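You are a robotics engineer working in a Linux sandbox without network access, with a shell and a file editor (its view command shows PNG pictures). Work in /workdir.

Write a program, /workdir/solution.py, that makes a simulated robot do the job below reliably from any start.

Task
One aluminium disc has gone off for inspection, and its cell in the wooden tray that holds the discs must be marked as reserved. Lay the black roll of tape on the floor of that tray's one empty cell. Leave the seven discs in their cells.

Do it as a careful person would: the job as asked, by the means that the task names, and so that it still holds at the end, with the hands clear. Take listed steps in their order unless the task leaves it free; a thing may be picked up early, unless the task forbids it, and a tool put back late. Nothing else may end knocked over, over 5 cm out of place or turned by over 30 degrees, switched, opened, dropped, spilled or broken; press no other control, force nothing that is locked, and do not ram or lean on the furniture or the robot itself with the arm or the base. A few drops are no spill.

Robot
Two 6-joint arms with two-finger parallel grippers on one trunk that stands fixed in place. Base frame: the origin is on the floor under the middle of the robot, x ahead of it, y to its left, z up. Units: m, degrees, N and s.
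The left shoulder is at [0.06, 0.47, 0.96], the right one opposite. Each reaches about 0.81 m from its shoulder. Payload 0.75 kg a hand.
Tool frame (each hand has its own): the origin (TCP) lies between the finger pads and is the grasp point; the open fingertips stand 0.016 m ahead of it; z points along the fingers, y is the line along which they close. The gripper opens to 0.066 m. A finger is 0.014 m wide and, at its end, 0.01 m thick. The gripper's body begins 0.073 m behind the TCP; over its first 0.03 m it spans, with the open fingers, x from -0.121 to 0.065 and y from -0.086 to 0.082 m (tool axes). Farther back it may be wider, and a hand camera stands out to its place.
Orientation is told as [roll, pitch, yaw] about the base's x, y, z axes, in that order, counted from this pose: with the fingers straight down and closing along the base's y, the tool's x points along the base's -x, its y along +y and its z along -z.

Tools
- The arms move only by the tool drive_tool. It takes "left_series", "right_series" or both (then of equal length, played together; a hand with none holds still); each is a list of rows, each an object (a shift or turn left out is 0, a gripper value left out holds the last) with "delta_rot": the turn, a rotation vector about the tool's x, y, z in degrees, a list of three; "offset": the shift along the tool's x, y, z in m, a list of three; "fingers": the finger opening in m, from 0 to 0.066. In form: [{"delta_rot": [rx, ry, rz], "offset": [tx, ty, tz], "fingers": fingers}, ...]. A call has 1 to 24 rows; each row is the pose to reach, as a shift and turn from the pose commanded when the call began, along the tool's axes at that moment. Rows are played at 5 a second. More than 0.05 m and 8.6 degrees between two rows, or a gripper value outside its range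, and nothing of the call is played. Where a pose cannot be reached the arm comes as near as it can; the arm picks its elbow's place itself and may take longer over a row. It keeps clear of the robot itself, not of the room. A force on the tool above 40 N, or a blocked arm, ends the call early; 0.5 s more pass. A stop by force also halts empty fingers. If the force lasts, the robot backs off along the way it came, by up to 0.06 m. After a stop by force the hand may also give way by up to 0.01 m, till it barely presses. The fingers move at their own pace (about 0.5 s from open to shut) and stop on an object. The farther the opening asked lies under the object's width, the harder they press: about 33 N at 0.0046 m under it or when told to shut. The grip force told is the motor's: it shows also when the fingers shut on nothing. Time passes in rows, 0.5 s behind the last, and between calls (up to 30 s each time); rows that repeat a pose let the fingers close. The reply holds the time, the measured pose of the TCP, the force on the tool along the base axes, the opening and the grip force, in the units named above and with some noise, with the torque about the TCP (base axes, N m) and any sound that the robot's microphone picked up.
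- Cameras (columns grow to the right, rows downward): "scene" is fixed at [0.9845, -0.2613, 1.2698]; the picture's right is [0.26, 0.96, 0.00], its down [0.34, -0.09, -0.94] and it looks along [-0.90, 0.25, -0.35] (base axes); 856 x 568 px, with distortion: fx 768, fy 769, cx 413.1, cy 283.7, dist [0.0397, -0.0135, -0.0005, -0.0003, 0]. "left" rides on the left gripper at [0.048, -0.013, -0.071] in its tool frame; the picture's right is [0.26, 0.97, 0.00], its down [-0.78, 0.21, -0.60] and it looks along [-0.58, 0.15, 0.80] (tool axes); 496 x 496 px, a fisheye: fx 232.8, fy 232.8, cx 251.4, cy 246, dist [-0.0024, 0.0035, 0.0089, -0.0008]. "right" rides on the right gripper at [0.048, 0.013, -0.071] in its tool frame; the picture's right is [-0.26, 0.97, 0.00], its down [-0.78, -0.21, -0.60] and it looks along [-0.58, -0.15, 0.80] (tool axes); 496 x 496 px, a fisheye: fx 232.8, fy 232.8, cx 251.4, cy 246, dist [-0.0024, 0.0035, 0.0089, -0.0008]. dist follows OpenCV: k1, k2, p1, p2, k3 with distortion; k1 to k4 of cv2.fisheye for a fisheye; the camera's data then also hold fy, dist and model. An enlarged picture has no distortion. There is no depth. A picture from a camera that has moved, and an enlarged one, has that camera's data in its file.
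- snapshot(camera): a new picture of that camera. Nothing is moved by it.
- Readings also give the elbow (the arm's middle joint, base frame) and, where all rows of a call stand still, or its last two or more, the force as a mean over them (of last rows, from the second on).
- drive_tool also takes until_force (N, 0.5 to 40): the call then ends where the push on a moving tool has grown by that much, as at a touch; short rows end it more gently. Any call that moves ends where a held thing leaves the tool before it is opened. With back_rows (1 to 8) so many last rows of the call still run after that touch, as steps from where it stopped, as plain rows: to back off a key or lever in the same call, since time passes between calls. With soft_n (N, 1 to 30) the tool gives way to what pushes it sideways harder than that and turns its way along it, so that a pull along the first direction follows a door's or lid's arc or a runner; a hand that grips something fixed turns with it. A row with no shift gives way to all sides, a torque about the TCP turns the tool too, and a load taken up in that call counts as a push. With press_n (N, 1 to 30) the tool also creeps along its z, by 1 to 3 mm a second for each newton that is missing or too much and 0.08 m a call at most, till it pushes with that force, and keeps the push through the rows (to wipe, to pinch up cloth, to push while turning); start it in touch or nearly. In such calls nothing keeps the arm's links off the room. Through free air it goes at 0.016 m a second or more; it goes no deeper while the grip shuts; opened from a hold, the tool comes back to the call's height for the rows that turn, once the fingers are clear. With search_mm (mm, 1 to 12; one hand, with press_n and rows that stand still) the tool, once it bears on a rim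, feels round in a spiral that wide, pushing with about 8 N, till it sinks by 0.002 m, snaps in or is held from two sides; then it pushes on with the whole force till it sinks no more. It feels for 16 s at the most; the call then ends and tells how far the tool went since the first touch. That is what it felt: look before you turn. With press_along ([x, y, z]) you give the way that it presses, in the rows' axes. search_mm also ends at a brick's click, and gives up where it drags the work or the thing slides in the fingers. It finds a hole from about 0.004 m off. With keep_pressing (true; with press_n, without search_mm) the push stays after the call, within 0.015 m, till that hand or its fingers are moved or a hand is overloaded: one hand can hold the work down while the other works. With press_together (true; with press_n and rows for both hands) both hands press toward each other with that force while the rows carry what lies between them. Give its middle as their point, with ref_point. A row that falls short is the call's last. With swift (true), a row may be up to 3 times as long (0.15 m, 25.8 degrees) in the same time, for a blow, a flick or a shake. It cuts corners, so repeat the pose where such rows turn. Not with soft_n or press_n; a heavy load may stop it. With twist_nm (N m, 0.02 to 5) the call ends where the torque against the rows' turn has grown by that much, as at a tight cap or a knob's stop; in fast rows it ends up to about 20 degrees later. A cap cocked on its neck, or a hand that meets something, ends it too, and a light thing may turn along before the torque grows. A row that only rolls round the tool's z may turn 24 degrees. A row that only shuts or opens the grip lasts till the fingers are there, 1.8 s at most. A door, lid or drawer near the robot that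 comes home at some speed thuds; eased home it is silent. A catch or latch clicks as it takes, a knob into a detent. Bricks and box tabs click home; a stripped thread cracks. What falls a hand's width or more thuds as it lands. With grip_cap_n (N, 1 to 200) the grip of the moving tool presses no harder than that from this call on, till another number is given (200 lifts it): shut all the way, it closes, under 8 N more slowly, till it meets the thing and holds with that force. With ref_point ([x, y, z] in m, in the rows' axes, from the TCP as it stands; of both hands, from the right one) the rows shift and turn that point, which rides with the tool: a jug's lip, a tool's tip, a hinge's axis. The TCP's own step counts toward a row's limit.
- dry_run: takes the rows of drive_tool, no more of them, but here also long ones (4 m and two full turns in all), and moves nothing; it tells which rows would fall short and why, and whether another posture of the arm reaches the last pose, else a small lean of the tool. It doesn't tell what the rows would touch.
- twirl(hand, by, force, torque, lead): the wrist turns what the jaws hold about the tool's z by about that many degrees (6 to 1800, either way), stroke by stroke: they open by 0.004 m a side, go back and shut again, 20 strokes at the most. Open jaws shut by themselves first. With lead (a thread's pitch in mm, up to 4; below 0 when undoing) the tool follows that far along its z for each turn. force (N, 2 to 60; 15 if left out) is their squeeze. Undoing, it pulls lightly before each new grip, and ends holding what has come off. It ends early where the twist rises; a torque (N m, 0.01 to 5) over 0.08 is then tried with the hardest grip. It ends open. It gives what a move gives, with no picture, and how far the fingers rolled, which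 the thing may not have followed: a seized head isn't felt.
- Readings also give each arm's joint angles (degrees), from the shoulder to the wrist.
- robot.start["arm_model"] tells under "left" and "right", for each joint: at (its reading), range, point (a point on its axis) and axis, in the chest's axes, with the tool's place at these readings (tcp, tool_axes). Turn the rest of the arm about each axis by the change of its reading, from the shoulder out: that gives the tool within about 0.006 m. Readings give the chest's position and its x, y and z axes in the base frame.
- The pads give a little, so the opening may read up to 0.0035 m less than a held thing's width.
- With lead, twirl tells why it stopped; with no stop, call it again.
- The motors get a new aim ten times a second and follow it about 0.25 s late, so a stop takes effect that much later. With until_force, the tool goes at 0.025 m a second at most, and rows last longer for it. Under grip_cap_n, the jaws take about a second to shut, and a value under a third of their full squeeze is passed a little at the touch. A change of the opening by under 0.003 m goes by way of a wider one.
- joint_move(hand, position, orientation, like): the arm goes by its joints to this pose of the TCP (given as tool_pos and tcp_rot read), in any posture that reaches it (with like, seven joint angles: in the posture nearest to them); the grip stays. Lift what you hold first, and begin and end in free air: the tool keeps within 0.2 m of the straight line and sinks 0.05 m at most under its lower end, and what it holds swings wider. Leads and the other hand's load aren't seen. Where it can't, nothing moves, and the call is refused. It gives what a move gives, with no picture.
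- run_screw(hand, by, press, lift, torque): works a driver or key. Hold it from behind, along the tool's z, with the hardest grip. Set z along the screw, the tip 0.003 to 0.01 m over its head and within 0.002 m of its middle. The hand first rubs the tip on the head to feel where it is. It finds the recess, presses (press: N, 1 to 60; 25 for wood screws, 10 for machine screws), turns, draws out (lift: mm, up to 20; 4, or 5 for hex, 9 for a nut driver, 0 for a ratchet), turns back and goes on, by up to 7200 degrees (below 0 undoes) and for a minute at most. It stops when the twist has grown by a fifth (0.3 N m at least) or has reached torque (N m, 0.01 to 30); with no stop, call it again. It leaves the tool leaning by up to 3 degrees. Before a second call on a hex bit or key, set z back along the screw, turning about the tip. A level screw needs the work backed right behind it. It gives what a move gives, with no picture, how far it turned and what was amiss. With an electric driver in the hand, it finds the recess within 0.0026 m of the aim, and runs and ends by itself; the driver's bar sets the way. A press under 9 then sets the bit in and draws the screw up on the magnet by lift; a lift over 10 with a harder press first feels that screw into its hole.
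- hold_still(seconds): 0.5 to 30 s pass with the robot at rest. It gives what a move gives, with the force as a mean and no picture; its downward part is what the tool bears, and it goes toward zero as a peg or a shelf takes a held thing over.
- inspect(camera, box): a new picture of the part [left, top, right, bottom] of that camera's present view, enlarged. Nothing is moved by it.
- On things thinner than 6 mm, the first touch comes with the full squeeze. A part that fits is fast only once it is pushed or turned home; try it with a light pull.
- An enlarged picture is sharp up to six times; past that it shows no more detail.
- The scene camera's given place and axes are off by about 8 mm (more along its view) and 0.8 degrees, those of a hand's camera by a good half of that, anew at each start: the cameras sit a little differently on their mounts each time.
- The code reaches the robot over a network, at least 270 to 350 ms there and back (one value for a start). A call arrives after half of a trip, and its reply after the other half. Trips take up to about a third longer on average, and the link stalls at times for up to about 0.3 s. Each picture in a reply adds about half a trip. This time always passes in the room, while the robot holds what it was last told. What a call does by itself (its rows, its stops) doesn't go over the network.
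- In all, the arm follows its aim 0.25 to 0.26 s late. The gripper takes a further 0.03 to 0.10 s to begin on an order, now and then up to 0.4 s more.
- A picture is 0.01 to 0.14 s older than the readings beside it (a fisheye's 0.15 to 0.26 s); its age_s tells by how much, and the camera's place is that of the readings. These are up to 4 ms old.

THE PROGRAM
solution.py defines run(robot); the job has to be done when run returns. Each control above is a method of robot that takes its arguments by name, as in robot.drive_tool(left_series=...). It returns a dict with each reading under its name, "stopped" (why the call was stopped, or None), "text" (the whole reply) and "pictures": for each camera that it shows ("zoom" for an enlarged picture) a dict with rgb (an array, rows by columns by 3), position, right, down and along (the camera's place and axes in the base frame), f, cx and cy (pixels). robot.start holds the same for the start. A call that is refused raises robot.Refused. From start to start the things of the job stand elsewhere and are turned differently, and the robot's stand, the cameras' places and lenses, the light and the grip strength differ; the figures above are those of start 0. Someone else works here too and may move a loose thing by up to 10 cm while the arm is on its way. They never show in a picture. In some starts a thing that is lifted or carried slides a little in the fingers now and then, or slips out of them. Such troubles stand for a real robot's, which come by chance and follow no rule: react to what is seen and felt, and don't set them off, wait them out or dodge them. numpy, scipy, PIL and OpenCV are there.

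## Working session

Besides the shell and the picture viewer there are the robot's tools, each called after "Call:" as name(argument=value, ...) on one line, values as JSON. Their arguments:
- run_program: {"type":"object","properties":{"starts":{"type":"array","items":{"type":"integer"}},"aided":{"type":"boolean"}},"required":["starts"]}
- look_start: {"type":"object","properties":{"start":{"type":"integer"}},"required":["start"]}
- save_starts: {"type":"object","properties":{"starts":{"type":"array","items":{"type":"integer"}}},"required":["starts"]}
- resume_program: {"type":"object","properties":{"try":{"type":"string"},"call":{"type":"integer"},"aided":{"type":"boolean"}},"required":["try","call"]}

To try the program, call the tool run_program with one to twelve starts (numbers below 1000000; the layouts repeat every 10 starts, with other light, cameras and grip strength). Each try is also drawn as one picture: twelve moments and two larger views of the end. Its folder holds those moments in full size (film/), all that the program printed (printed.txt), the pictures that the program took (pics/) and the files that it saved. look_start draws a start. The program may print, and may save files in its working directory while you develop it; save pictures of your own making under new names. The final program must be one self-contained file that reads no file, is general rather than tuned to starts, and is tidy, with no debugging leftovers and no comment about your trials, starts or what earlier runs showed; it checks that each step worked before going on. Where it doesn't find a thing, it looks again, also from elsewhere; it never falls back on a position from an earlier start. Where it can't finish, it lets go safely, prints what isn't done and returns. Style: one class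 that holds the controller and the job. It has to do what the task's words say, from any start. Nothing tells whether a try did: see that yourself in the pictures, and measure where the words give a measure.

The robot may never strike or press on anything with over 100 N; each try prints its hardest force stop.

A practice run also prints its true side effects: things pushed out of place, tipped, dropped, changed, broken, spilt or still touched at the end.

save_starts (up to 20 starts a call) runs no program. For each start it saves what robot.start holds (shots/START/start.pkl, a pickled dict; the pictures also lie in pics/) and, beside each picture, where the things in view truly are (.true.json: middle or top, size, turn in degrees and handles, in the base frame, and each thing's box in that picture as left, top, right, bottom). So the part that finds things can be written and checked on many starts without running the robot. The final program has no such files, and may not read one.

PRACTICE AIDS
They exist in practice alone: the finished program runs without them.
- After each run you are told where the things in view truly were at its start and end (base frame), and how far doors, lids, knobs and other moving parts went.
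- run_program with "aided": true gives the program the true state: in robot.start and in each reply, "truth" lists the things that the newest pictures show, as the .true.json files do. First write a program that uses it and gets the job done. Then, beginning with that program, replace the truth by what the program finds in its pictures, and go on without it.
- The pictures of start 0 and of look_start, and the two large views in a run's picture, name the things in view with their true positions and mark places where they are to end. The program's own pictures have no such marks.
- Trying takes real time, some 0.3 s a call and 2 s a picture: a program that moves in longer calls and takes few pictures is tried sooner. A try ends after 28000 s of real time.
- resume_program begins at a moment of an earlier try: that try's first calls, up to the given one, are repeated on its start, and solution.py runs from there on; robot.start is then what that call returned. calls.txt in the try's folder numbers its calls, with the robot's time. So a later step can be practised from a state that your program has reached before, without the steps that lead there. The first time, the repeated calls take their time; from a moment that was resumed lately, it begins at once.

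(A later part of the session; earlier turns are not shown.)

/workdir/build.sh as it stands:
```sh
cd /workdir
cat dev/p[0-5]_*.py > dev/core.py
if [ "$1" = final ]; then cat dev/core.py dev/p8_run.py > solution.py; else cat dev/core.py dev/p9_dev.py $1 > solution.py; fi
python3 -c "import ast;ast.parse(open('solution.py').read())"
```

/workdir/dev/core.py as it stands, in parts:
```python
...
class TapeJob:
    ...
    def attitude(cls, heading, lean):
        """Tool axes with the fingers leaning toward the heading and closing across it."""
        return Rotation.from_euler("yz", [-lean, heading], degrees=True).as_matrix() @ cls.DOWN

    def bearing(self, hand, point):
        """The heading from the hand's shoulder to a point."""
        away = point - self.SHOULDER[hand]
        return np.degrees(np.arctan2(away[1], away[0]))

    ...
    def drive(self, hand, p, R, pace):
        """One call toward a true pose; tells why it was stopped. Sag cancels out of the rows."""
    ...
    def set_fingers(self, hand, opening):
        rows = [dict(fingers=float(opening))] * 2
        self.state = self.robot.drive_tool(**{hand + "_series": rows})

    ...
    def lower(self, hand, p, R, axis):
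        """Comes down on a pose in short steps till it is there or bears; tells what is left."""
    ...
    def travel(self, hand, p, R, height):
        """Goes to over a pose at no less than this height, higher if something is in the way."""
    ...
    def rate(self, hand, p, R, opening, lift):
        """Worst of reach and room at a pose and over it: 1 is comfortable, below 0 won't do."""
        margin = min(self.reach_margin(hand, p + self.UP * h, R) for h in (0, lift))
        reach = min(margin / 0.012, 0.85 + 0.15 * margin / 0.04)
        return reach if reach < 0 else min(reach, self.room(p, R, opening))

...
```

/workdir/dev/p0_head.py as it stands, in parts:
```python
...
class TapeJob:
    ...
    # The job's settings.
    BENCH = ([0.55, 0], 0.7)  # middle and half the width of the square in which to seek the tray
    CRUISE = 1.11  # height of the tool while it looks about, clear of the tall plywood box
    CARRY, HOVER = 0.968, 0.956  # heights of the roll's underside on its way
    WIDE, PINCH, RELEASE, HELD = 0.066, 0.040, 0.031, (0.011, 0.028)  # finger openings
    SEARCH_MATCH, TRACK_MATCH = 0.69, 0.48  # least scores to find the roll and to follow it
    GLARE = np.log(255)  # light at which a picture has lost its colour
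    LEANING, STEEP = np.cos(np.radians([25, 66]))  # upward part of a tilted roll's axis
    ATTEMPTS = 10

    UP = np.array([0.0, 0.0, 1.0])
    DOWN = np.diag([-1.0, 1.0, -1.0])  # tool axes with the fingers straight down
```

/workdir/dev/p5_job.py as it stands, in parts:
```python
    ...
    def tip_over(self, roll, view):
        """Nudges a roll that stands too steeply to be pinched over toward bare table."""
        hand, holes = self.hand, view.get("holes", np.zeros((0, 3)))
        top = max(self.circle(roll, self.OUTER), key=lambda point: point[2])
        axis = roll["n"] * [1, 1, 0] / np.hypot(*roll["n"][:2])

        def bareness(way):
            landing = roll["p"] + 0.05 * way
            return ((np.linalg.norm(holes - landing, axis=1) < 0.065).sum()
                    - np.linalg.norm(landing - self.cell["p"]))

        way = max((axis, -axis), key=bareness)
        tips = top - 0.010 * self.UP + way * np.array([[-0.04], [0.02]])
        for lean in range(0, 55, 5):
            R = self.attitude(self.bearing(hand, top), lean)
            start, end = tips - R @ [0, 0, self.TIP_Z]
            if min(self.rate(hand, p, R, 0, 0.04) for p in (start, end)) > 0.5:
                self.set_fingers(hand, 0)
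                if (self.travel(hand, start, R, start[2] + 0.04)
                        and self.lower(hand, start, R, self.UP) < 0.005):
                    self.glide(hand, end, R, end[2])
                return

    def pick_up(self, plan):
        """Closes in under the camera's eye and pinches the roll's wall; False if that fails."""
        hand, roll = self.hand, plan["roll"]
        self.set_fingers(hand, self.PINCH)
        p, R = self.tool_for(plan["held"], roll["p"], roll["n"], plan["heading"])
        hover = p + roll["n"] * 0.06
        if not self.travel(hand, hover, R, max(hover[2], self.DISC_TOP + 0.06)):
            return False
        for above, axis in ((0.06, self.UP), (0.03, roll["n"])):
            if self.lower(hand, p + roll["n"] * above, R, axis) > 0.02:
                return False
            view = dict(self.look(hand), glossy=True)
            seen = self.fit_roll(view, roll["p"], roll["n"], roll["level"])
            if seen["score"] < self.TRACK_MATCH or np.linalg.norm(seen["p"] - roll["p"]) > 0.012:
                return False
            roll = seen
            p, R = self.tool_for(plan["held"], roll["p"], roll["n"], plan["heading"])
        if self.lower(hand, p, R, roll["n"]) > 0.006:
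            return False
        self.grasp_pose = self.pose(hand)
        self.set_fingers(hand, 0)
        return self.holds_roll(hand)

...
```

```bash
cd /workdir; awk '/DROP/{f=1} f' runs/034_start270/log.txt | cut -c1-190 | sed -n '1,400p' | grep -n -v "^FIND cell" | sed -n '20,190p'
```

```text
20:  drive #106 r 190.1 by [ 8. 13. -5.] err [ -7.8 -11.6  -3.6] 0.6 F [-8.1, -21.8, -1.2] w 0.0191 mg 4 
21:  drive #107 r 191.5 by [ 8. 12. -5.] err [ -7.4 -11.    1.3] 0.1 F [-8.4, -20.6, -0.5] w 0.0191 mg 4 
22:  drive #108 r 192.8 by [ 7. 11. -5.] err [-6.1 -9.1  2.8] 0.5 F [-10.9, -24.1, 1.2] w 0.0191 mg 3 
23:  drive #109 r 194.1 by [ 6.  9. -3.] err [-6.1 -8.2  2.5] 1.0 F [5.8, 23.8, 12.2] w 0.0191 mg 4 
24:  drive #110 r 195.4 by [ 6.  8. -3.] err [-5.9 -8.2  2.8] 0.3 F [5.3, 22.1, 13.8] w 0.0191 mg 4 
25:LOWER left 2.1
26:  drive #113 r 202.3 by [-30.  18.   4.] err [ -1.3  -8.2 -13.3] 1.9 F [3.3, 8.2, 1.3] w 0.0311 mg 5 
27:  drive #114 r 204.2 by [ 0.  0. 61.] err [ -8.6 -11.  -17.3] 1.8 F [6.1, 19.6, -2.2] w 0.0311 mg 4 
28:  drive #115 r 205.5 by [ 9. 11. 17.] err [ -7.7 -12.2   1.9] 0.4 F [7.6, 25.7, 0.4] w 0.0311 mg 3 
29:  drive #117 r 209.0 by [-41. -68. 111.] err [-0.9  0.8  2.6] 0.9 F [7.4, 24.0, 6.2] w 0.0661 mg 30 
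30:  drive #118 r 214.7 by [ 161. -101.   -3.] err [-11.2   4.5  -1.5] 10.2 F [17.5, 15.6, 11.0] w 0.0661 mg 38 
31:  drive #119 r 216.4 by [11. -5.  2.] err [ 0.6 -0.7  0.8] 0.4 F [9.9, 8.9, 4.0] w 0.0661 mg 45 
32:LOOK v12 #120 right True tool [ 0.468 -0.163  1.111] E [-0.3 -1.1  0.5] dz 1.1 lens [ 3.5 -2.3  5.6] 0.71 TAPE [0.416, 0.023, 0.936] 90
34:FIND roll fisheye None
35:  drive #122 r 222.0 by [-70. 135.  -1.] err [-3.8 -5.3 13.7] 1.3 F [-11.2, -14.4, -10.2] w 0.0661 mg 43 
36:LOOK v13 #123 right True tool [ 0.395 -0.033  1.125] E [-0.2 -1.1  0.5] dz 1.9 lens [ 3.5 -2.3  5.6] 0.71 TAPE [0.416, 0.023, 0.936] 90
37:FIND roll fisheye None
38:  drive #124 r 227.2 by [ 63. -67. -14.] err [0.8 2.1 1.9] 0.5 F [-19.1, -10.5, -9.1] w 0.0661 mg 42 
39:LOOK v14 #125 right True tool [ 0.459 -0.097  1.113] E [ 0.8 -1.7  0.4] dz 3.7 lens [ 3.5 -2.3  5.6] 0.71 TAPE [0.416, 0.023, 0.936] 90
40:FIND roll fisheye (array([0.416, 0.025, 0.935]), 'err', array([-0.2,  2. , -1.1]), 'sc', 0.68, False, array([-0.882,  0.472,  0.008]))
41:INCELL False [157.  -79.6   6.9]
42:TIP
43:  drive #127 r 232.9 by [-17.  17.   0.] err [  5.3   2.1 -16.6] 1.3 F [20.2, 12.4, 7.1] w 0.0 mg 47 
44:  drive #128 r 234.6 by [-17.  18.   0.] err [-0.4 -0.  -1.6] 0.4 F [16.6, 12.1, 6.4] w 0.0 mg 48 
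45:  drive #129 r 236.3 by [-17.  18.   0.] err [-1.1 -0.4  0.7] 0.3 F [-2.5, -2.4, -8.3] w 0.0 mg 44 
46:  drive #130 r 238.0 by [-17.  18.   0.] err [-2.7 -2.1 16.5] 1.6 F [-14.2, -16.6, -11.4] w 0.0 mg 34 
47:  drive #131 r 239.4 by [-18.  15.   0.] err [-0.2  0.   0.5] 0.1 F [-13.9, -20.8, -12.9] w 0.0 mg 21 
48:  drive #132 r 241.2 by [-18.  14.   0.] err [-0.2  0.7 -0.4] 0.4 F [-10.5, -17.7, -10.3] w 0.0 mg 3 
49:  drive #133 r 243.9 by [ 22.  34. -34.] err [-11.5 -16.7   0.2] 0.2 F [-3.1, -3.7, 0.8] w 0.0 mg 4 
50:  drive #134 r 246.2 by [ 11.  17. -26.] err [-4.2 -5.1  1.6] 0.1 F [-6.4, -9.5, -1.0] w 0.0 mg 4 
51:  drive #135 r 248.3 by [  4.   5. -20.] err [0.3 1.2 1.4] 0.3 F [1.6, 4.6, 6.6] w 0.0 mg 6 
52:  drive #136 r 250.2 by [  0.   0. -15.] err [  0.6   1.  -19.4] 1.9 F [13.7, 23.1, 7.7] w 0.0 mg 13 
53:  drive #137 r 251.7 by [ 0.  0. -6.] err [ 0.5 -0.1 -4.7] 0.4 F [15.8, 27.6, 6.7] w 0.0 mg 15 
54:  drive #138 r 253.2 by [-1. -2. -5.] err [ 0.1  0.1 -1.3] 0.1 F [16.9, 28.0, 5.6] w 0.0 mg 20 
55:  drive #139 r 254.7 by [ 0.  0. -5.] err [-0.5  0.3  0.8] 0.2 F [15.0, 26.5, 5.3] w 0.0 mg 30 
56:  drive #140 r 255.9 by [ 0.  0. -4.] err [0.2 0.1 0.2] 0.0 F [15.2, 25.1, 5.2] w 0.0 mg 31 
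57:LOWER left 0.2
58:  drive #141 r 257.4 by [ 18. -10.   0.] err [-1.2 -1.2  0.6] 0.1 F [-0.7, 0.1, -6.3] w 0.0 mg 31 
59:  drive #142 r 258.9 by [18. -9.  0.] err [ 0.3  0.8 12.6] 1.5 F [-10.4, -13.1, -6.6] w 0.0 mg 28 
60:  drive #143 r 260.4 by [ 18. -10.   0.] err [ 0.1 -0.8  7.3] 0.6 F [-18.1, -21.2, -7.9] w 0.0 mg 19 
61:  drive #145 r 264.2 by [ 0.  0. 30.] err [ 0.8 -0.1  0. ] 0.4 F [-16.5, -20.2, -9.0] w 0.0308 mg 6 
62:  drive #147 r 268.1 by [-46. -60.  82.] err [  3.1   4.9 -15.3] 1.2 F [14.7, 20.2, 8.0] w 0.0661 mg 30 
63:  drive #148 r 270.1 by [  80. -116.   15.] err [ 0.6 -1.2 -0.2] 0.6 F [14.2, 10.9, 5.1] w 0.0661 mg 43 
64:LOOK v15 #149 right True tool [ 0.469 -0.165  1.107] E [-0.4 -1.2  0.5] dz 1.1 lens [ 3.5 -2.3  5.6] 0.71 TAPE [0.417, 0.027, 0.936] 90
66:FIND roll fisheye None
67:  drive #151 r 275.8 by [-68. 143.   3.] err [-4.1 -6.6 14.7] 1.4 F [-11.9, -15.1, -9.4] w 0.0661 mg 37 
68:LOOK v16 #152 right True tool [ 0.397 -0.027  1.126] E [-0.2 -1.   0.5] dz 2.1 lens [ 3.5 -2.3  5.6] 0.71 TAPE [0.417, 0.027, 0.936] 90
69:FIND roll fisheye None
70:  drive #153 r 281.1 by [ 51. -52. -16.] err [0.5 1.4 0.1] 0.4 F [-18.7, -9.9, -7.7] w 0.0661 mg 42 
71:LOOK v17 #154 right True tool [ 0.448 -0.077  1.111] E [ 0.8 -1.7  0.5] dz 3.4 lens [ 3.5 -2.3  5.6] 0.71 TAPE [0.417, 0.027, 0.936] 90
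72:FIND roll fisheye (array([0.417, 0.03 , 0.934]), 'err', array([ 0.4,  2.8, -1.7]), 'sc', 0.65, False, array([-0.882,  0.471,  0.006]))
73:INCELL False [159.3 -83.7   6.3]
74:TIP
75:  drive #156 r 286.8 by [-14.  16.   0.] err [  5.1   2.4 -18.2] 1.6 F [21.3, 14.4, 7.8] w 0.0003 mg 45 
76:  drive #157 r 288.3 by [-14.  18.   0.] err [-0.7  0.4 -0.1] 0.4 F [20.0, 15.5, 8.2] w 0.0003 mg 45 
77:  drive #158 r 289.8 by [-13.  18.   0.] err [-1.7 -1.5  1.3] 0.2 F [-1.8, -3.8, -7.4] w 0.0003 mg 42 
78:  drive #159 r 291.3 by [-13.  18.   0.] err [-2.7 -1.6 15.8] 1.9 F [-14.2, -17.7, -11.0] w 0.0003 mg 34 
79:  drive #160 r 292.7 by [-14.  15.   0.] err [0.3 0.8 0.8] 0.6 F [-9.0, -14.6, -9.5] w 0.0003 mg 20 
80:  drive #161 r 294.2 by [-15.  13.   0.] err [0.8 0.6 0.8] 0.4 F [1.9, 0.3, 2.3] w 0.0003 mg 2 
81:  drive #162 r 296.9 by [ 12.  20. -34.] err [-2.9 -4.1  0.8] 0.1 F [2.9, 4.4, 7.5] w 0.0003 mg 4 
82:  drive #163 r 299.2 by [  3.   4. -26.] err [  0.7   2.2 -15.3] 1.5 F [13.1, 20.6, 8.3] w 0.0003 mg 12 
83:  drive #164 r 301.1 by [  0.   0. -16.] err [ 0.5  1.1 -8.5] 0.7 F [17.2, 27.7, 7.7] w 0.0003 mg 19 
84:  drive #165 r 302.8 by [ -1.  -3. -10.] err [-0.6  0.9  0.1] 0.2 F [14.2, 25.2, 4.6] w 0.0003 mg 35 
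85:  drive #166 r 304.4 by [ 0.  0. -7.] err [-0.3 -0.4  0.5] 0.0 F [14.2, 25.1, 4.9] w 0.0003 mg 38 
86:  drive #167 r 305.9 by [ 0.  0. -6.] err [0.3 0.5 1.5] 0.2 F [13.6, 23.0, 4.4] w 0.0003 mg 40 
87:  drive #168 r 307.3 by [ 0.  0. -5.] err [-0.2 -0.1  1.1] 0.0 F [13.9, 22.3, 4.2] w 0.0003 mg 41 
88:  drive #169 r 308.9 by [ 0.  0. -5.] err [ 0.1 -0.2 -0.8] 0.0 F [13.5, 22.3, 3.8] w 0.0003 mg 44 
89:  drive #170 r 310.3 by [ 0.  0. -5.] err [-0.1  0.1  2. ] 0.1 F [13.3, 20.3, 4.1] w 0.0003 mg 45 
90:  drive #171 r 311.8 by [ 0.  0. -5.] err [ 0.1 -0.3  0.3] 0.1 F [13.0, 19.9, 3.4] w 0.0003 mg 47 
91:LOWER left 0.8
92:  drive #172 r 313.3 by [ 18. -10.   0.] err [-2.1 -0.6  0.2] 0.3 F [-1.5, -1.4, -5.4] w 0.0003 mg 47 
93:  drive #173 r 314.8 by [19. -9.  0.] err [ 0.4 -0.6 12.7] 1.0 F [-12.6, -14.9, -6.0] w 0.0003 mg 43 
94:  drive #174 r 316.3 by [19. -9.  0.] err [-0.2  0.6  4.1] 0.4 F [-15.4, -20.0, -6.1] w 0.0003 mg 33 
95:  drive #176 r 320.1 by [ 0.  0. 30.] err [ 0.8 -0.1 -0.5] 0.1 F [-17.0, -20.0, -9.2] w 0.031 mg 22 
96:  drive #178 r 324.4 by [-36. -47.  87.] err [  4.5   4.2 -16.9] 1.4 F [15.3, 20.2, 7.7] w 0.066 mg 30 
97:  drive #179 r 325.7 by [-5. -4. 17.] err [ 0.3 -1.1 -1.5] 0.6 F [7.0, 7.6, -0.5] w 0.066 mg 30 
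98:  drive #180 r 327.8 by [  73. -128.    1.] err [-0.4 -0.8  2.9] 0.8 F [13.4, 10.2, 5.6] w 0.066 mg 42 
99:LOOK v18 #181 right True tool [ 0.468 -0.163  1.111] E [-0.4 -1.1  0.5] dz 1.0 lens [ 3.5 -2.3  5.6] 0.71 TAPE [0.417, 0.027, 0.936] 90
101:FIND roll fisheye None
102:  drive #183 r 333.5 by [-66. 147.  -1.] err [-3.9 -4.6 14.8] 1.4 F [-8.6, -12.5, -5.3] w 0.066 mg 32 
103:LOOK v19 #184 right True tool [ 0.398 -0.021  1.125] E [-0.1 -1.3  0.5] dz 1.7 lens [ 3.5 -2.3  5.6] 0.71 TAPE [0.417, 0.027, 0.936] 90
104:FIND roll fisheye None
105:  drive #185 r 338.7 by [ 51. -54. -15.] err [-0.2  1.9 -0.9] 0.5 F [-18.3, -10.5, -9.1] w 0.066 mg 38 
106:LOOK v20 #186 right True tool [ 0.45  -0.073  1.11 ] E [ 0.8 -1.8  0.5] dz 3.3 lens [ 3.5 -2.3  5.6] 0.71 TAPE [0.417, 0.027, 0.936] 90
107:FIND roll fisheye (array([0.417, 0.027, 0.938]), 'err', array([ 0.3, -0.2,  1.6]), 'sc', 0.64, False, array([-0.882,  0.472,  0.019]))
108:INCELL False [157.1 -81.6   9.6]
109:TIP
110:  drive #188 r 344.4 by [-16.  19.   0.] err [  4.4   2.  -17.7] 2.0 F [19.0, 13.0, 6.5] w 0.0 mg 41 
111:  drive #189 r 345.9 by [-13.  16.   0.] err [ 0.1 -0.4 -1. ] 0.2 F [14.7, 12.2, 4.6] w 0.0 mg 43 
112:  drive #190 r 347.4 by [-13.  17.   0.] err [-1.6 -0.6  2.9] 0.5 F [-3.7, -4.7, -8.7] w 0.0 mg 39 
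113:  drive #191 r 348.9 by [-13.  16.   0.] err [-2.2 -2.8 14.6] 1.7 F [-10.9, -14.0, -8.4] w 0.0 mg 32 
114:  drive #192 r 350.5 by [-14.  14.   0.] err [0.1 0.5 0.1] 0.4 F [-13.8, -20.8, -12.5] w 0.0 mg 20 
115:  drive #193 r 352.0 by [-14.  13.   0.] err [-0.4  0.9  1.3] 0.2 F [-11.4, -20.2, -13.0] w 0.0 mg 2 
116:  drive #194 r 354.7 by [ 11.  16. -33.] err [-1.4 -0.3  0.1] 0.1 F [4.1, 6.5, 7.7] w 0.0 mg 4 
117:  drive #195 r 356.7 by [  0.   0. -25.] err [  1.8   2.8 -21.3] 2.0 F [16.4, 27.5, 9.8] w 0.0 mg 15 
118:  drive #196 r 358.4 by [ -0.  -3. -13.] err [-1.2  0.4 -0.2] 0.1 F [16.1, 26.4, 7.9] w 0.0 mg 23 
119:  drive #197 r 359.9 by [  0.   0. -10.] err [ 1.2 -0.2  0.1] 0.2 F [15.3, 24.9, 5.5] w 0.0 mg 35 
120:  drive #198 r 361.4 by [ 0.  0. -7.] err [-0.2 -0.2 -0.2] 0.0 F [14.6, 24.1, 5.4] w 0.0 mg 38 
121:  drive #199 r 362.9 by [ 0.  0. -6.] err [ 0.1 -0.4  0.1] 0.1 F [14.2, 23.9, 4.9] w 0.0 mg 41 
122:  drive #200 r 364.4 by [ 0.  0. -5.] err [0.3 0.8 3.2] 0.3 F [13.0, 20.2, 4.1] w 0.0 mg 42 
123:  drive #201 r 365.9 by [ 0.  0. -5.] err [-0.1 -0.4  0.1] 0.1 F [12.1, 18.6, 3.1] w 0.0 mg 44 
124:  drive #202 r 367.4 by [ 0.  0. -5.] err [0.  0.2 0.3] 0.1 F [12.6, 20.0, 4.1] w 0.0 mg 45 
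125:  drive #203 r 369.0 by [ 0.  0. -5.] err [-0.5 -0.5  0.4] 0.1 F [11.9, 20.1, 4.6] w 0.0 mg 48 
126:LOWER left 0.7
127:  drive #204 r 370.5 by [18. -9.  0.] err [-1.9 -0.6  0.3] 0.3 F [-5.3, -5.0, -5.6] w 0.0 mg 47 
128:  drive #205 r 371.9 by [19. -9.  0.] err [ 0.1 -0.2 10.6] 1.2 F [-10.9, -13.3, -5.8] w 0.0 mg 44 
129:  drive #206 r 373.5 by [19. -9.  0.] err [ 0.4 -0.3  5.4] 0.5 F [-16.2, -19.7, -6.7] w 0.0 mg 35 
130:  drive #208 r 377.4 by [ 0.  0. 30.] err [-0.2  0.8  0.3] 0.2 F [-17.0, -20.1, -8.4] w 0.031 mg 23 
131:  drive #210 r 381.6 by [-35. -45.  84.] err [  4.6   4.7 -15.5] 1.3 F [14.6, 19.9, 7.7] w 0.0662 mg 29 
132:  drive #211 r 383.6 by [  67. -133.   15.] err [ 0.1 -1.   0.1] 0.6 F [15.5, 11.5, 5.9] w 0.0662 mg 43 
133:LOOK v21 #212 right True tool [ 0.468 -0.163  1.108] E [-0.3 -1.   0.5] dz 1.4 lens [ 3.5 -2.3  5.6] 0.71 TAPE [0.417, 0.027, 0.936] 90
135:FIND roll fisheye None
136:  drive #214 r 389.3 by [-65. 146.   2.] err [-2.8 -7.1 14.4] 0.9 F [-11.6, -17.0, -9.8] w 0.0662 mg 33 
137:LOOK v22 #215 right True tool [ 0.4   -0.025  1.125] E [-0.2 -1.3  0.5] dz 1.7 lens [ 3.5 -2.3  5.6] 0.71 TAPE [0.417, 0.027, 0.936] 90
138:FIND roll fisheye None
139:  drive #216 r 394.7 by [ 48. -50. -15.] err [-0.5  2.6  0.6] 0.5 F [-19.7, -10.2, -10.0] w 0.0662 mg 38 
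140:LOOK v23 #217 right True tool [ 0.448 -0.072  1.112] E [ 0.6 -1.8  0.5] dz 3.3 lens [ 3.5 -2.3  5.6] 0.71 TAPE [0.417, 0.027, 0.936] 90
141:FIND roll fisheye (array([0.416, 0.03 , 0.934]), 'err', array([-1.1,  2.6, -1.6]), 'sc', 0.65, False, array([-0.871,  0.491,  0.019]))
142:INCELL False [160.  -83.1   6.4]
143:TIP
144:  drive #219 r 400.6 by [-17.  19.   0.] err [  5.1   1.3 -15.7] 1.6 F [21.0, 14.9, 7.8] w 0.0 mg 42 
145:  drive #220 r 402.1 by [-13.  16.   0.] err [-1.1  0.8 -3.1] 0.8 F [8.9, 6.9, 0.1] w 0.0 mg 43 
146:  drive #221 r 403.6 by [-13.  17.   0.] err [-0.1 -0.7  5. ] 0.8 F [-4.8, -5.8, -7.8] w 0.0 mg 39 
147:  drive #222 r 405.1 by [-13.  16.   0.] err [-3.2 -2.  14.1] 1.6 F [-13.7, -18.3, -11.6] w 0.0 mg 31 
148:  drive #223 r 406.6 by [-14.  13.   0.] err [0.5 0.  0.3] 0.3 F [-7.2, -11.2, -5.1] w 0.0 mg 18 
149:  drive #224 r 408.2 by [-15.  13.   0.] err [0.4 0.2 0.6] 0.2 F [-11.3, -21.1, -11.8] w 0.0 mg 3 
150:  drive #225 r 410.9 by [ 13.  21. -34.] err [-3.1 -3.6  1.3] 0.1 F [-5.2, -10.0, -1.6] w 0.0 mg 4 
151:  drive #226 r 413.2 by [  3.   4. -26.] err [  0.8   3.5 -19.3] 1.8 F [15.2, 25.6, 9.1] w 0.0 mg 12 
152:  drive #227 r 415.1 by [ -1.  -3. -15.] err [-0.7  0.8 -4. ] 0.4 F [16.2, 27.9, 7.3] w 0.0 mg 21 
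153:  drive #228 r 416.6 by [  0.   0. -10.] err [ 0.  -0.3 -0. ] 0.1 F [15.1, 26.7, 6.6] w 0.0 mg 25 
154:  drive #229 r 418.2 by [ 0.  0. -7.] err [ 0.1 -0.5  0.2] 0.3 F [14.0, 25.3, 4.9] w 0.0 mg 37 
155:  drive #230 r 419.6 by [ 0.  0. -6.] err [0.5 0.7 4.4] 0.3 F [12.5, 21.1, 4.6] w 0.0 mg 38 
156:  drive #231 r 421.1 by [ 0.  0. -5.] err [-0.3 -0.4 -1.7] 0.1 F [13.2, 22.5, 3.7] w 0.0 mg 41 
157:  drive #232 r 422.6 by [ 0.  0. -5.] err [0.6 0.4 2.3] 0.2 F [11.5, 19.4, 4.4] w 0.0 mg 42 
158:  drive #233 r 424.1 by [ 0.  0. -5.] err [-0.5 -0.6 -0.6] 0.1 F [9.4, 17.2, 2.7] w 0.0 mg 44 
159:  drive #234 r 425.6 by [ 0.  0. -5.] err [0.3 0.8 2.9] 0.3 F [9.8, 17.6, 3.1] w 0.0 mg 45 
160:  drive #235 r 426.9 by [ 0.  0. -4.] err [-0.1 -0.3 -0.2] 0.0 F [11.2, 17.7, 4.4] w 0.0 mg 47 
161:LOWER left -0.2
162:  drive #236 r 428.4 by [ 17. -10.   0.] err [-0.9 -0.5  0.9] 0.4 F [-6.8, -8.5, -5.9] w 0.0 mg 47 
163:  drive #237 r 429.9 by [ 18. -10.   0.] err [-0.3  0.2  8.7] 0.9 F [-12.9, -15.6, -6.3] w 0.0 mg 43 
164:  drive #238 r 431.3 by [ 18. -10.   0.] err [-0.4 -0.8  4.3] 0.3 F [-15.6, -19.6, -6.5] w 0.0 mg 36 
165:  drive #240 r 434.9 by [ 0.  0. 30.] err [-0.4 -0.4 -1.2] 0.2 F [-16.4, -20.6, -8.9] w 0.0311 mg 25 
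166:  drive #242 r 439.1 by [-35. -46.  91.] err [  4.4   4.6 -16.5] 1.3 F [13.2, 16.8, 5.1] w 0.066 mg 29 
167:  drive #243 r 441.4 by [  70. -133.   16.] err [ 0.5 -0.1  0.6] 0.5 F [10.7, 9.2, 2.1] w 0.066 mg 42 
168:LOOK v24 #244 right True tool [ 0.468 -0.163  1.109] E [-0.4 -1.1  0.4] dz 1.3 lens [ 3.5 -2.3  5.6] 0.71 TAPE [0.457, 0.006, 0.909] 0
170:FIND roll fisheye (array([0.458, 0.005, 0.909]), 'err', array([ 0.6, -1.2,  0.5]), 'sc', 0.78, True, array([0., 0., 1.]))
171:  drive #246 r 446.4 by [-39. 112.   1.] err [-5.1 -6.9 14.7] 0.8 F [-12.7, -15.7, -9.1] w 0.066 mg 40 
172:LOOK v25 #247 right True tool [ 0.425 -0.058  1.126] E [-0.2 -1.   0.6] dz 2.5 lens [ 3.5 -2.3  5.6] 0.71 TAPE [0.457, 0.006, 0.909] 0
173:FIND roll fisheye (array([0.458, 0.005, 0.909]), 'err', array([ 1.4, -0.5,  0.5]), 'sc', 0.77, True, array([0., 0., 1.]))
174:INCELL False [112.9 -95.8 -18.5]
175:PLAN ('right', 'sc', 0.78, 'lean', 20.0, 'side', -1.0, 'swing', 15, array([ 0.471, -0.142,  0.928])) cpu 2.4
176:  drive #249 r 454.7 by [  11.   72. -121.] err [ 3.4  0.  -0.6] 0.7 F [-18.7, -22.2, -9.0] w 0.04 mg 6 
177:  drive #250 r 456.2 by [-3. -0. -5.] err [ 0.2  2.  -8.7] 1.0 F [13.7, 14.6, 5.9] w 0.04 mg 8 
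178:  drive #251 r 457.6 by [ 0.  0. -5.] err [-0.4 -0.4 -7.8] 0.8 F [17.6, 22.1, 6.1] w 0.04 mg 10 
179:LOWER left -5.5
180:LOOK v26 #252 right True tool [0.437 0.017 0.978] E [-0.3 -1.5  0.6] dz 1.8 lens [ 3.5 -2.3  5.6] 0.71 TAPE [0.457, 0.006, 0.909] 0
181:TRACK [ 0.3 -0.8  0.5] 0.75
182:  drive #253 r 460.1 by [ 0.  0. -6.] err [ 0.   0.  -2.6] 0.2 F [20.4, 23.9, 5.3] w 0.04 mg 13 
183:  drive #254 r 461.6 by [ 0.  0. -5.] err [0.2 0.9 3. ] 0.2 F [18.5, 21.9, 5.9] w 0.04 mg 13 
184:  drive #255 r 463.1 by [-1. -3. -5.] err [-0.7 -0.1 -5.8] 0.5 F [21.4, 26.6, 4.1] w 0.04 mg 18 
185:  drive #256 r 464.4 by [ 0.  0. -3.] err [-0.1  0.4  1.3] 0.1 F [21.4, 24.8, 4.2] w 0.04 mg 19 
186:LOWER left 0.7
187:LOOK v27 #257 right True tool [0.435 0.015 0.953] E [-0.2 -1.2  0.6] dz 2.0 lens [ 3.5 -2.3  5.6] 0.71 TAPE [0.457, 0.006, 0.909] 0
188:TRACK [ 0.5 -0.9  0.5] 0.74
189:  drive #258 r 466.9 by [ 0.  0. -8.] err [0.5 0.3 1.9] 0.2 F [19.1, 23.6, 4.5] w 0.04 mg 21 
190:  drive #259 r 468.4 by [ 0.  0. -6.] err [-0.3 -0.4 -1.3] 0.1 F [19.0, 24.3, 3.3] w 0.04 mg 23 
191:  drive #260 r 470.0 by [ 0.  0. -5.] err [ 0.   0.  -0.3] 0.0 F [19.1, 24.2, 2.6] w 0.04 mg 25 
192:  drive #261 r 471.4 by [ 0.  0. -5.] err [-0.3 -0.3  0.1] 0.1 F [6.6, 9.5, -1.7] w 0.04 mg 26 
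193:  drive #262 r 472.9 by [ 0.  0. -5.] err [-0.2 -0.2  0.4] 0.1 F [18.5, 22.3, 2.5] w 0.04 mg 28 
194:  drive #263 r 474.2 by [ 0.  0. -3.] err [0.1 0.1 1. ] 0.1 F [17.4, 21.7, 1.7] w 0.04 mg 29 
195:LOWER left 0.7
```

```bash
cd /workdir; python3 - <<'E'
s=open('dev/p5_job.py').read()
old=s[s.index('        tips = top - 0.010'):s.index('    def pick_up(')]
new='''        tips = top - 0.014 * self.UP + way * np.linspace(-0.04, 0.02, 7)[:, None]
        for lean in range(0, 55, 5):
            R = self.attitude(self.bearing(hand, top), lean)
            start, *stroke = tips - R @ [0, 0, self.TIP_Z]
            if min(self.rate(hand, p, R, 0, 0.04) for p in (start, stroke[-1])) > 0.5:
                self.set_fingers(hand, 0)
                ready = (self.travel(hand, start, R, start[2] + 0.04)
                         and self.lower(hand, start, R, self.UP) < 0.005)
                for p in stroke if ready else []:
                    if self.drive(hand, p, R, 0.006):
                        break
                return

'''
open('dev/p5_job.py','w').write(s.replace(old,new))
s=open('dev/p0_head.py').read()
open('dev/p0_head.py','w').write(s.replace('ATTEMPTS = 10','ATTEMPTS = 14'))
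E
sh build.sh dev/x_rim.py
```

```text
(no output)
```

Call:
run_program(starts=[270,272,273,274,275,276,278,279], aided=true)

```text
start 270: the program ran to its end; ended at 301 s after 170 calls; force stops 0; side effects: none; picture: runs/035_start270/film.png
truly, at the start (base frame, m): insulating tape roll middle [0.355, -0.042, 0.909], turned 111.0 degrees; disc tray cell 1 top [0.471, -0.139, 0.928], turned -45.0 degrees; plywood disc middle [0.511, 0.115, 0.912], turned -45.0 degrees; aluminium disc middle [0.552, -0.057, 0.937], turned -5.0 degrees; aluminium disc middle [0.554, -0.222, 0.937], turned -45.0 degrees; aluminium disc middle [0.634, 0.024, 0.937], turned 35.0 degrees; plywood box middle [0.621, 0.218, 0.975], turned -45.0 degrees; disc tray middle [0.635, -0.058, 0.92], turned -45.0 degrees; aluminium disc middle [0.636, -0.141, 0.937], turned -5.0 degrees
truly, at the end (base frame, m): insulating tape roll middle [0.474, -0.142, 0.937], turned -156.0 degrees; disc tray cell 1 top [0.471, -0.139, 0.928], turned -45.0 degrees; aluminium disc middle [0.554, -0.222, 0.937], turned -45.0 degrees
PLAN ('right', 'sc', 0.97, 'lean', 45.0, 'sid | PICK True 0.0193 | DROP rim 0.1478079961992903 150 -90 | TIP | PLAN ('right', 'sc', 0.95, 'lean', 5.0, 'side | PICK True 0.0168 | LAY True 0.0166 | Done: the roll of tape lies on the floor of t

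start 272: the program ran to its end; ended at 283 s after 164 calls; force stops 0; side effects: none; picture: runs/035_start272/film.png
truly, at the start (base frame, m): insulating tape roll middle [0.355, -0.003, 0.909], turned -44.0 degrees; disc tray cell 1 top [0.475, -0.134, 0.928], turned -45.0 degrees; aluminium disc middle [0.559, -0.218, 0.937], turned -45.0 degrees; plywood disc middle [0.515, 0.12, 0.912], turned -45.0 degrees; aluminium disc middle [0.556, -0.053, 0.937], turned -5.0 degrees; aluminium disc middle [0.64, -0.136, 0.937], turned -5.0 degrees; aluminium disc middle [0.638, 0.028, 0.937], turned 35.0 degrees; plywood box middle [0.625, 0.222, 0.975], turned -45.0 degrees; disc tray middle [0.639, -0.054, 0.92], turned -45.0 degrees
truly, at the end (base frame, m): insulating tape roll middle [0.478, -0.139, 0.937], turned 172.0 degrees; disc tray cell 1 top [0.475, -0.134, 0.928], turned -45.0 degrees; aluminium disc middle [0.559, -0.218, 0.937], turned -45.0 degrees
PLAN ('right', 'sc', 0.95, 'lean', 45.0, 'sid | PICK True 0.0185 | DROP rim -0.4445291495819469 -30 -90 | TIP | PLAN ('right', 'sc', 0.92, 'lean', 10.0, 'sid | PICK True 0.0176 | LAY True 0.0172 | Done: the roll of tape lies on the floor of t

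start 273: the program ran to its end; ended at 277 s after 161 calls; force stops 0; side effects: none; picture: runs/035_start273/film.png
truly, at the start (base frame, m): insulating tape roll middle [0.383, -0.001, 0.909], turned -101.0 degrees; disc tray cell 1 top [0.516, -0.093, 0.928], turned -45.0 degrees; plywood disc middle [0.556, 0.161, 0.912], turned -45.0 degrees; aluminium disc middle [0.598, -0.012, 0.937], turned -5.0 degrees; aluminium disc middle [0.6, -0.177, 0.937], turned -45.0 degrees; aluminium disc middle [0.679, 0.07, 0.937], turned 35.0 degrees; aluminium disc middle [0.681, -0.095, 0.937], turned -5.0 degrees; disc tray middle [0.68, -0.012, 0.92], turned -45.0 degrees
truly, at the end (base frame, m): insulating tape roll middle [0.518, -0.095, 0.937], turned -31.0 degrees; disc tray cell 1 top [0.516, -0.093, 0.928], turned -45.0 degrees
PLAN ('right', 'sc', 0.97, 'lean', 45.0, 'sid | PICK True 0.0196 | DROP rim -0.5126198198570826 -30 -90 | TIP | PLAN ('right', 'sc', 0.89, 'lean', 20.0, 'sid | PICK True 0.0179 | LAY True 0.0179 | Done: the roll of tape lies on the floor of t

start 274: the program ran to its end; ended at 270 s after 159 calls; force stops 0; side effects: none; picture: runs/035_start274/film.png
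truly, at the start (base frame, m): insulating tape roll middle [0.482, 0.055, 0.909], turned 98.0 degrees; disc tray cell 1 top [0.544, -0.066, 0.928], turned -45.0 degrees; aluminium disc middle [0.627, -0.149, 0.937], turned -45.0 degrees; aluminium disc middle [0.625, 0.016, 0.937], turned -5.0 degrees
truly, at the end (base frame, m): insulating tape roll middle [0.544, -0.066, 0.937], turned -21.0 degrees; disc tray cell 1 top [0.544, -0.066, 0.928], turned -45.0 degrees
PLAN ('right', 'sc', 0.88, 'lean', 45.0, 'sid | PICK True 0.019 | DROP rim -6.412364777629666 -45 -90 | PLAN ('right', 'sc', 0.85, 'lean', 30.0, 'sid | PICK True 0.0185 | LAY False 0.0 | PLAN ('right', 'sc', 0.8, 'lean', 35.0, 'side | PICK True 0.0184 | LAY True 0.0181 | Done: the roll of tape lies on the floor of t

start 275: the program ran to its end; ended at 283 s after 170 calls; force stops 0; side effects: none; picture: runs/035_start275/film.png
truly, at the start (base frame, m): insulating tape roll middle [0.546, 0.13, 0.909], turned 1.0 degrees; disc tray cell 1 top [0.606, -0.004, 0.928], turned -45.0 degrees; plywood disc middle [0.646, 0.25, 0.912], turned -45.0 degrees; aluminium disc middle [0.687, 0.078, 0.937], turned -5.0 degrees; aluminium disc middle [0.689, -0.087, 0.937], turned -45.0 degrees; plywood box middle [0.756, 0.353, 0.975], turned -45.0 degrees
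truly, at the end (base frame, m): insulating tape roll middle [0.602, -0.008, 0.937], turned -166.0 degrees; disc tray cell 1 top [0.606, -0.004, 0.928], turned -45.0 degrees
PLAN ('left', 'sc', 0.77, 'lean', 45.0, 'side | PICK True 0.0191 | DROP rim -0.6619411041638368 60 -90 | TIP | PLAN ('left', 'sc', 0.51, 'lean', 45.0, 'side | PICK True 0.0194 | LAY True 0.0194 | Done: the roll of tape lies on the floor of t

start 276: the program ran to its end; ended at 323 s after 215 calls; force stops 0; side effects: none; picture: runs/035_start276/film.png
truly, at the start (base frame, m): insulating tape roll middle [0.477, -0.218, 0.909], turned 128.0 degrees; disc tray cell 1 top [0.566, -0.114, 0.928], turned -45.0 degrees; aluminium disc middle [0.65, -0.197, 0.937], turned -45.0 degrees; plywood box middle [0.716, 0.243, 0.975], turned -45.0 degrees; plywood disc middle [0.607, 0.14, 0.912], turned -45.0 degrees
truly, at the end (base frame, m): insulating tape roll middle [0.566, -0.118, 0.937], turned 46.0 degrees; disc tray cell 1 top [0.566, -0.114, 0.928], turned -45.0 degrees
PLAN ('right', 'sc', 0.98, 'lean', 45.0, 'sid | PICK True 0.0196 | DROP rim -0.8305016471330625 -30 -90 | TIP | PLAN ('right', 'sc', 0.86, 'lean', 30.0, 'sid | PICK True 0.0186 | LAY True 0.0186 | Done: the roll of tape lies on the floor of t

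start 278: the program ran to its end; ended at 340 s after 194 calls; force stops 0; side effects: none; picture: runs/035_start278/film.png
truly, at the start (base frame, m): insulating tape roll middle [0.269, -0.055, 0.909], turned 54.0 degrees; disc tray cell 1 top [0.518, -0.092, 0.928], turned -45.0 degrees; plywood disc middle [0.558, 0.162, 0.912], turned -45.0 degrees; aluminium disc middle [0.601, -0.175, 0.937], turned -45.0 degrees; aluminium disc middle [0.599, -0.011, 0.937], turned -5.0 degrees; aluminium disc middle [0.68, 0.071, 0.937], turned 35.0 degrees; aluminium disc middle [0.682, -0.094, 0.937], turned -5.0 degrees; disc tray middle [0.682, -0.011, 0.92], turned -45.0 degrees
truly, at the end (base frame, m): insulating tape roll middle [0.519, -0.093, 0.937], turned 137.0 degrees; disc tray cell 1 top [0.518, -0.092, 0.928], turned -45.0 degrees
PLAN ('right', 'sc', 0.98, 'lean', 45.0, 'sid | PICK True 0.0186 | DROP rim 0.4353422919271165 135 -90 | TIP | TIP | TIP | PLAN ('right', 'sc', 0.89, 'lean', 20.0, 'sid | PICK True 0.0184 | LAY True 0.0184 | Done: the roll of tape lies on the floor of t

start 279: the program ran to its end; ended at 467 s after 248 calls; force stops 0; side effects: none; picture: runs/035_start279/film.png
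truly, at the start (base frame, m): insulating tape roll middle [0.327, 0.239, 0.909], turned -58.0 degrees; disc tray cell 1 top [0.481, 0.253, 0.928], turned 0.0 degrees; plywood disc middle [0.33, 0.461, 0.912], turned 0.0 degrees; aluminium disc middle [0.481, 0.368, 0.937], turned 40.0 degrees; plywood box middle [0.335, 0.611, 0.975], turned 0.0 degrees; aluminium disc middle [0.481, 0.483, 0.937], turned 80.0 degrees; disc tray middle [0.54, 0.426, 0.92], turned 0.0 degrees; aluminium disc middle [0.481, 0.598, 0.937], turned 120.0 degrees; aluminium disc middle [0.599, 0.368, 0.937], turned 40.0 degrees; aluminium disc middle [0.599, 0.483, 0.937], turned 80.0 degrees; aluminium disc middle [0.599, 0.253, 0.937], turned 0.0 degrees
truly, at the end (base frame, m): insulating tape roll middle [0.484, 0.249, 0.937], turned -143.0 degrees; disc tray cell 1 top [0.481, 0.253, 0.928], turned 0.0 degrees; plywood disc middle [0.33, 0.461, 0.912], turned 0.0 degrees; aluminium disc middle [0.481, 0.368, 0.937], turned 40.0 degrees; plywood box middle [0.335, 0.611, 0.975], turned 0.0 degrees; aluminium disc middle [0.481, 0.483, 0.937], turned 80.0 degrees; disc tray middle [0.54, 0.426, 0.92], turned 0.0 degrees; aluminium disc middle [0.481, 0.598, 0.937], turned 120.0 degrees; aluminium disc middle [0.599, 0.368, 0.937], turned 40.0 degrees; aluminium disc middle [0.599, 0.483, 0.937], turned 80.0 degrees; aluminium disc middle [0.599, 0.253, 0.937], turned 0.0 degrees
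PLAN ('left', 'sc', 0.9, 'lean', 45.0, 'side' | PICK False 0.0397 | PLAN ('left', 'sc', 0.93, 'lean', 45.0, 'side | PICK True 0.0193 | DROP rim 0.03065989329417656 -90 -90 | TIP | TIP | TIP | PLAN ('left', 'sc', 0.95, 'lean', 5.0, 'side' | PICK True 0.0175 | LAY True 0.0176 | Done: the roll of tape lies on the floor of t
```

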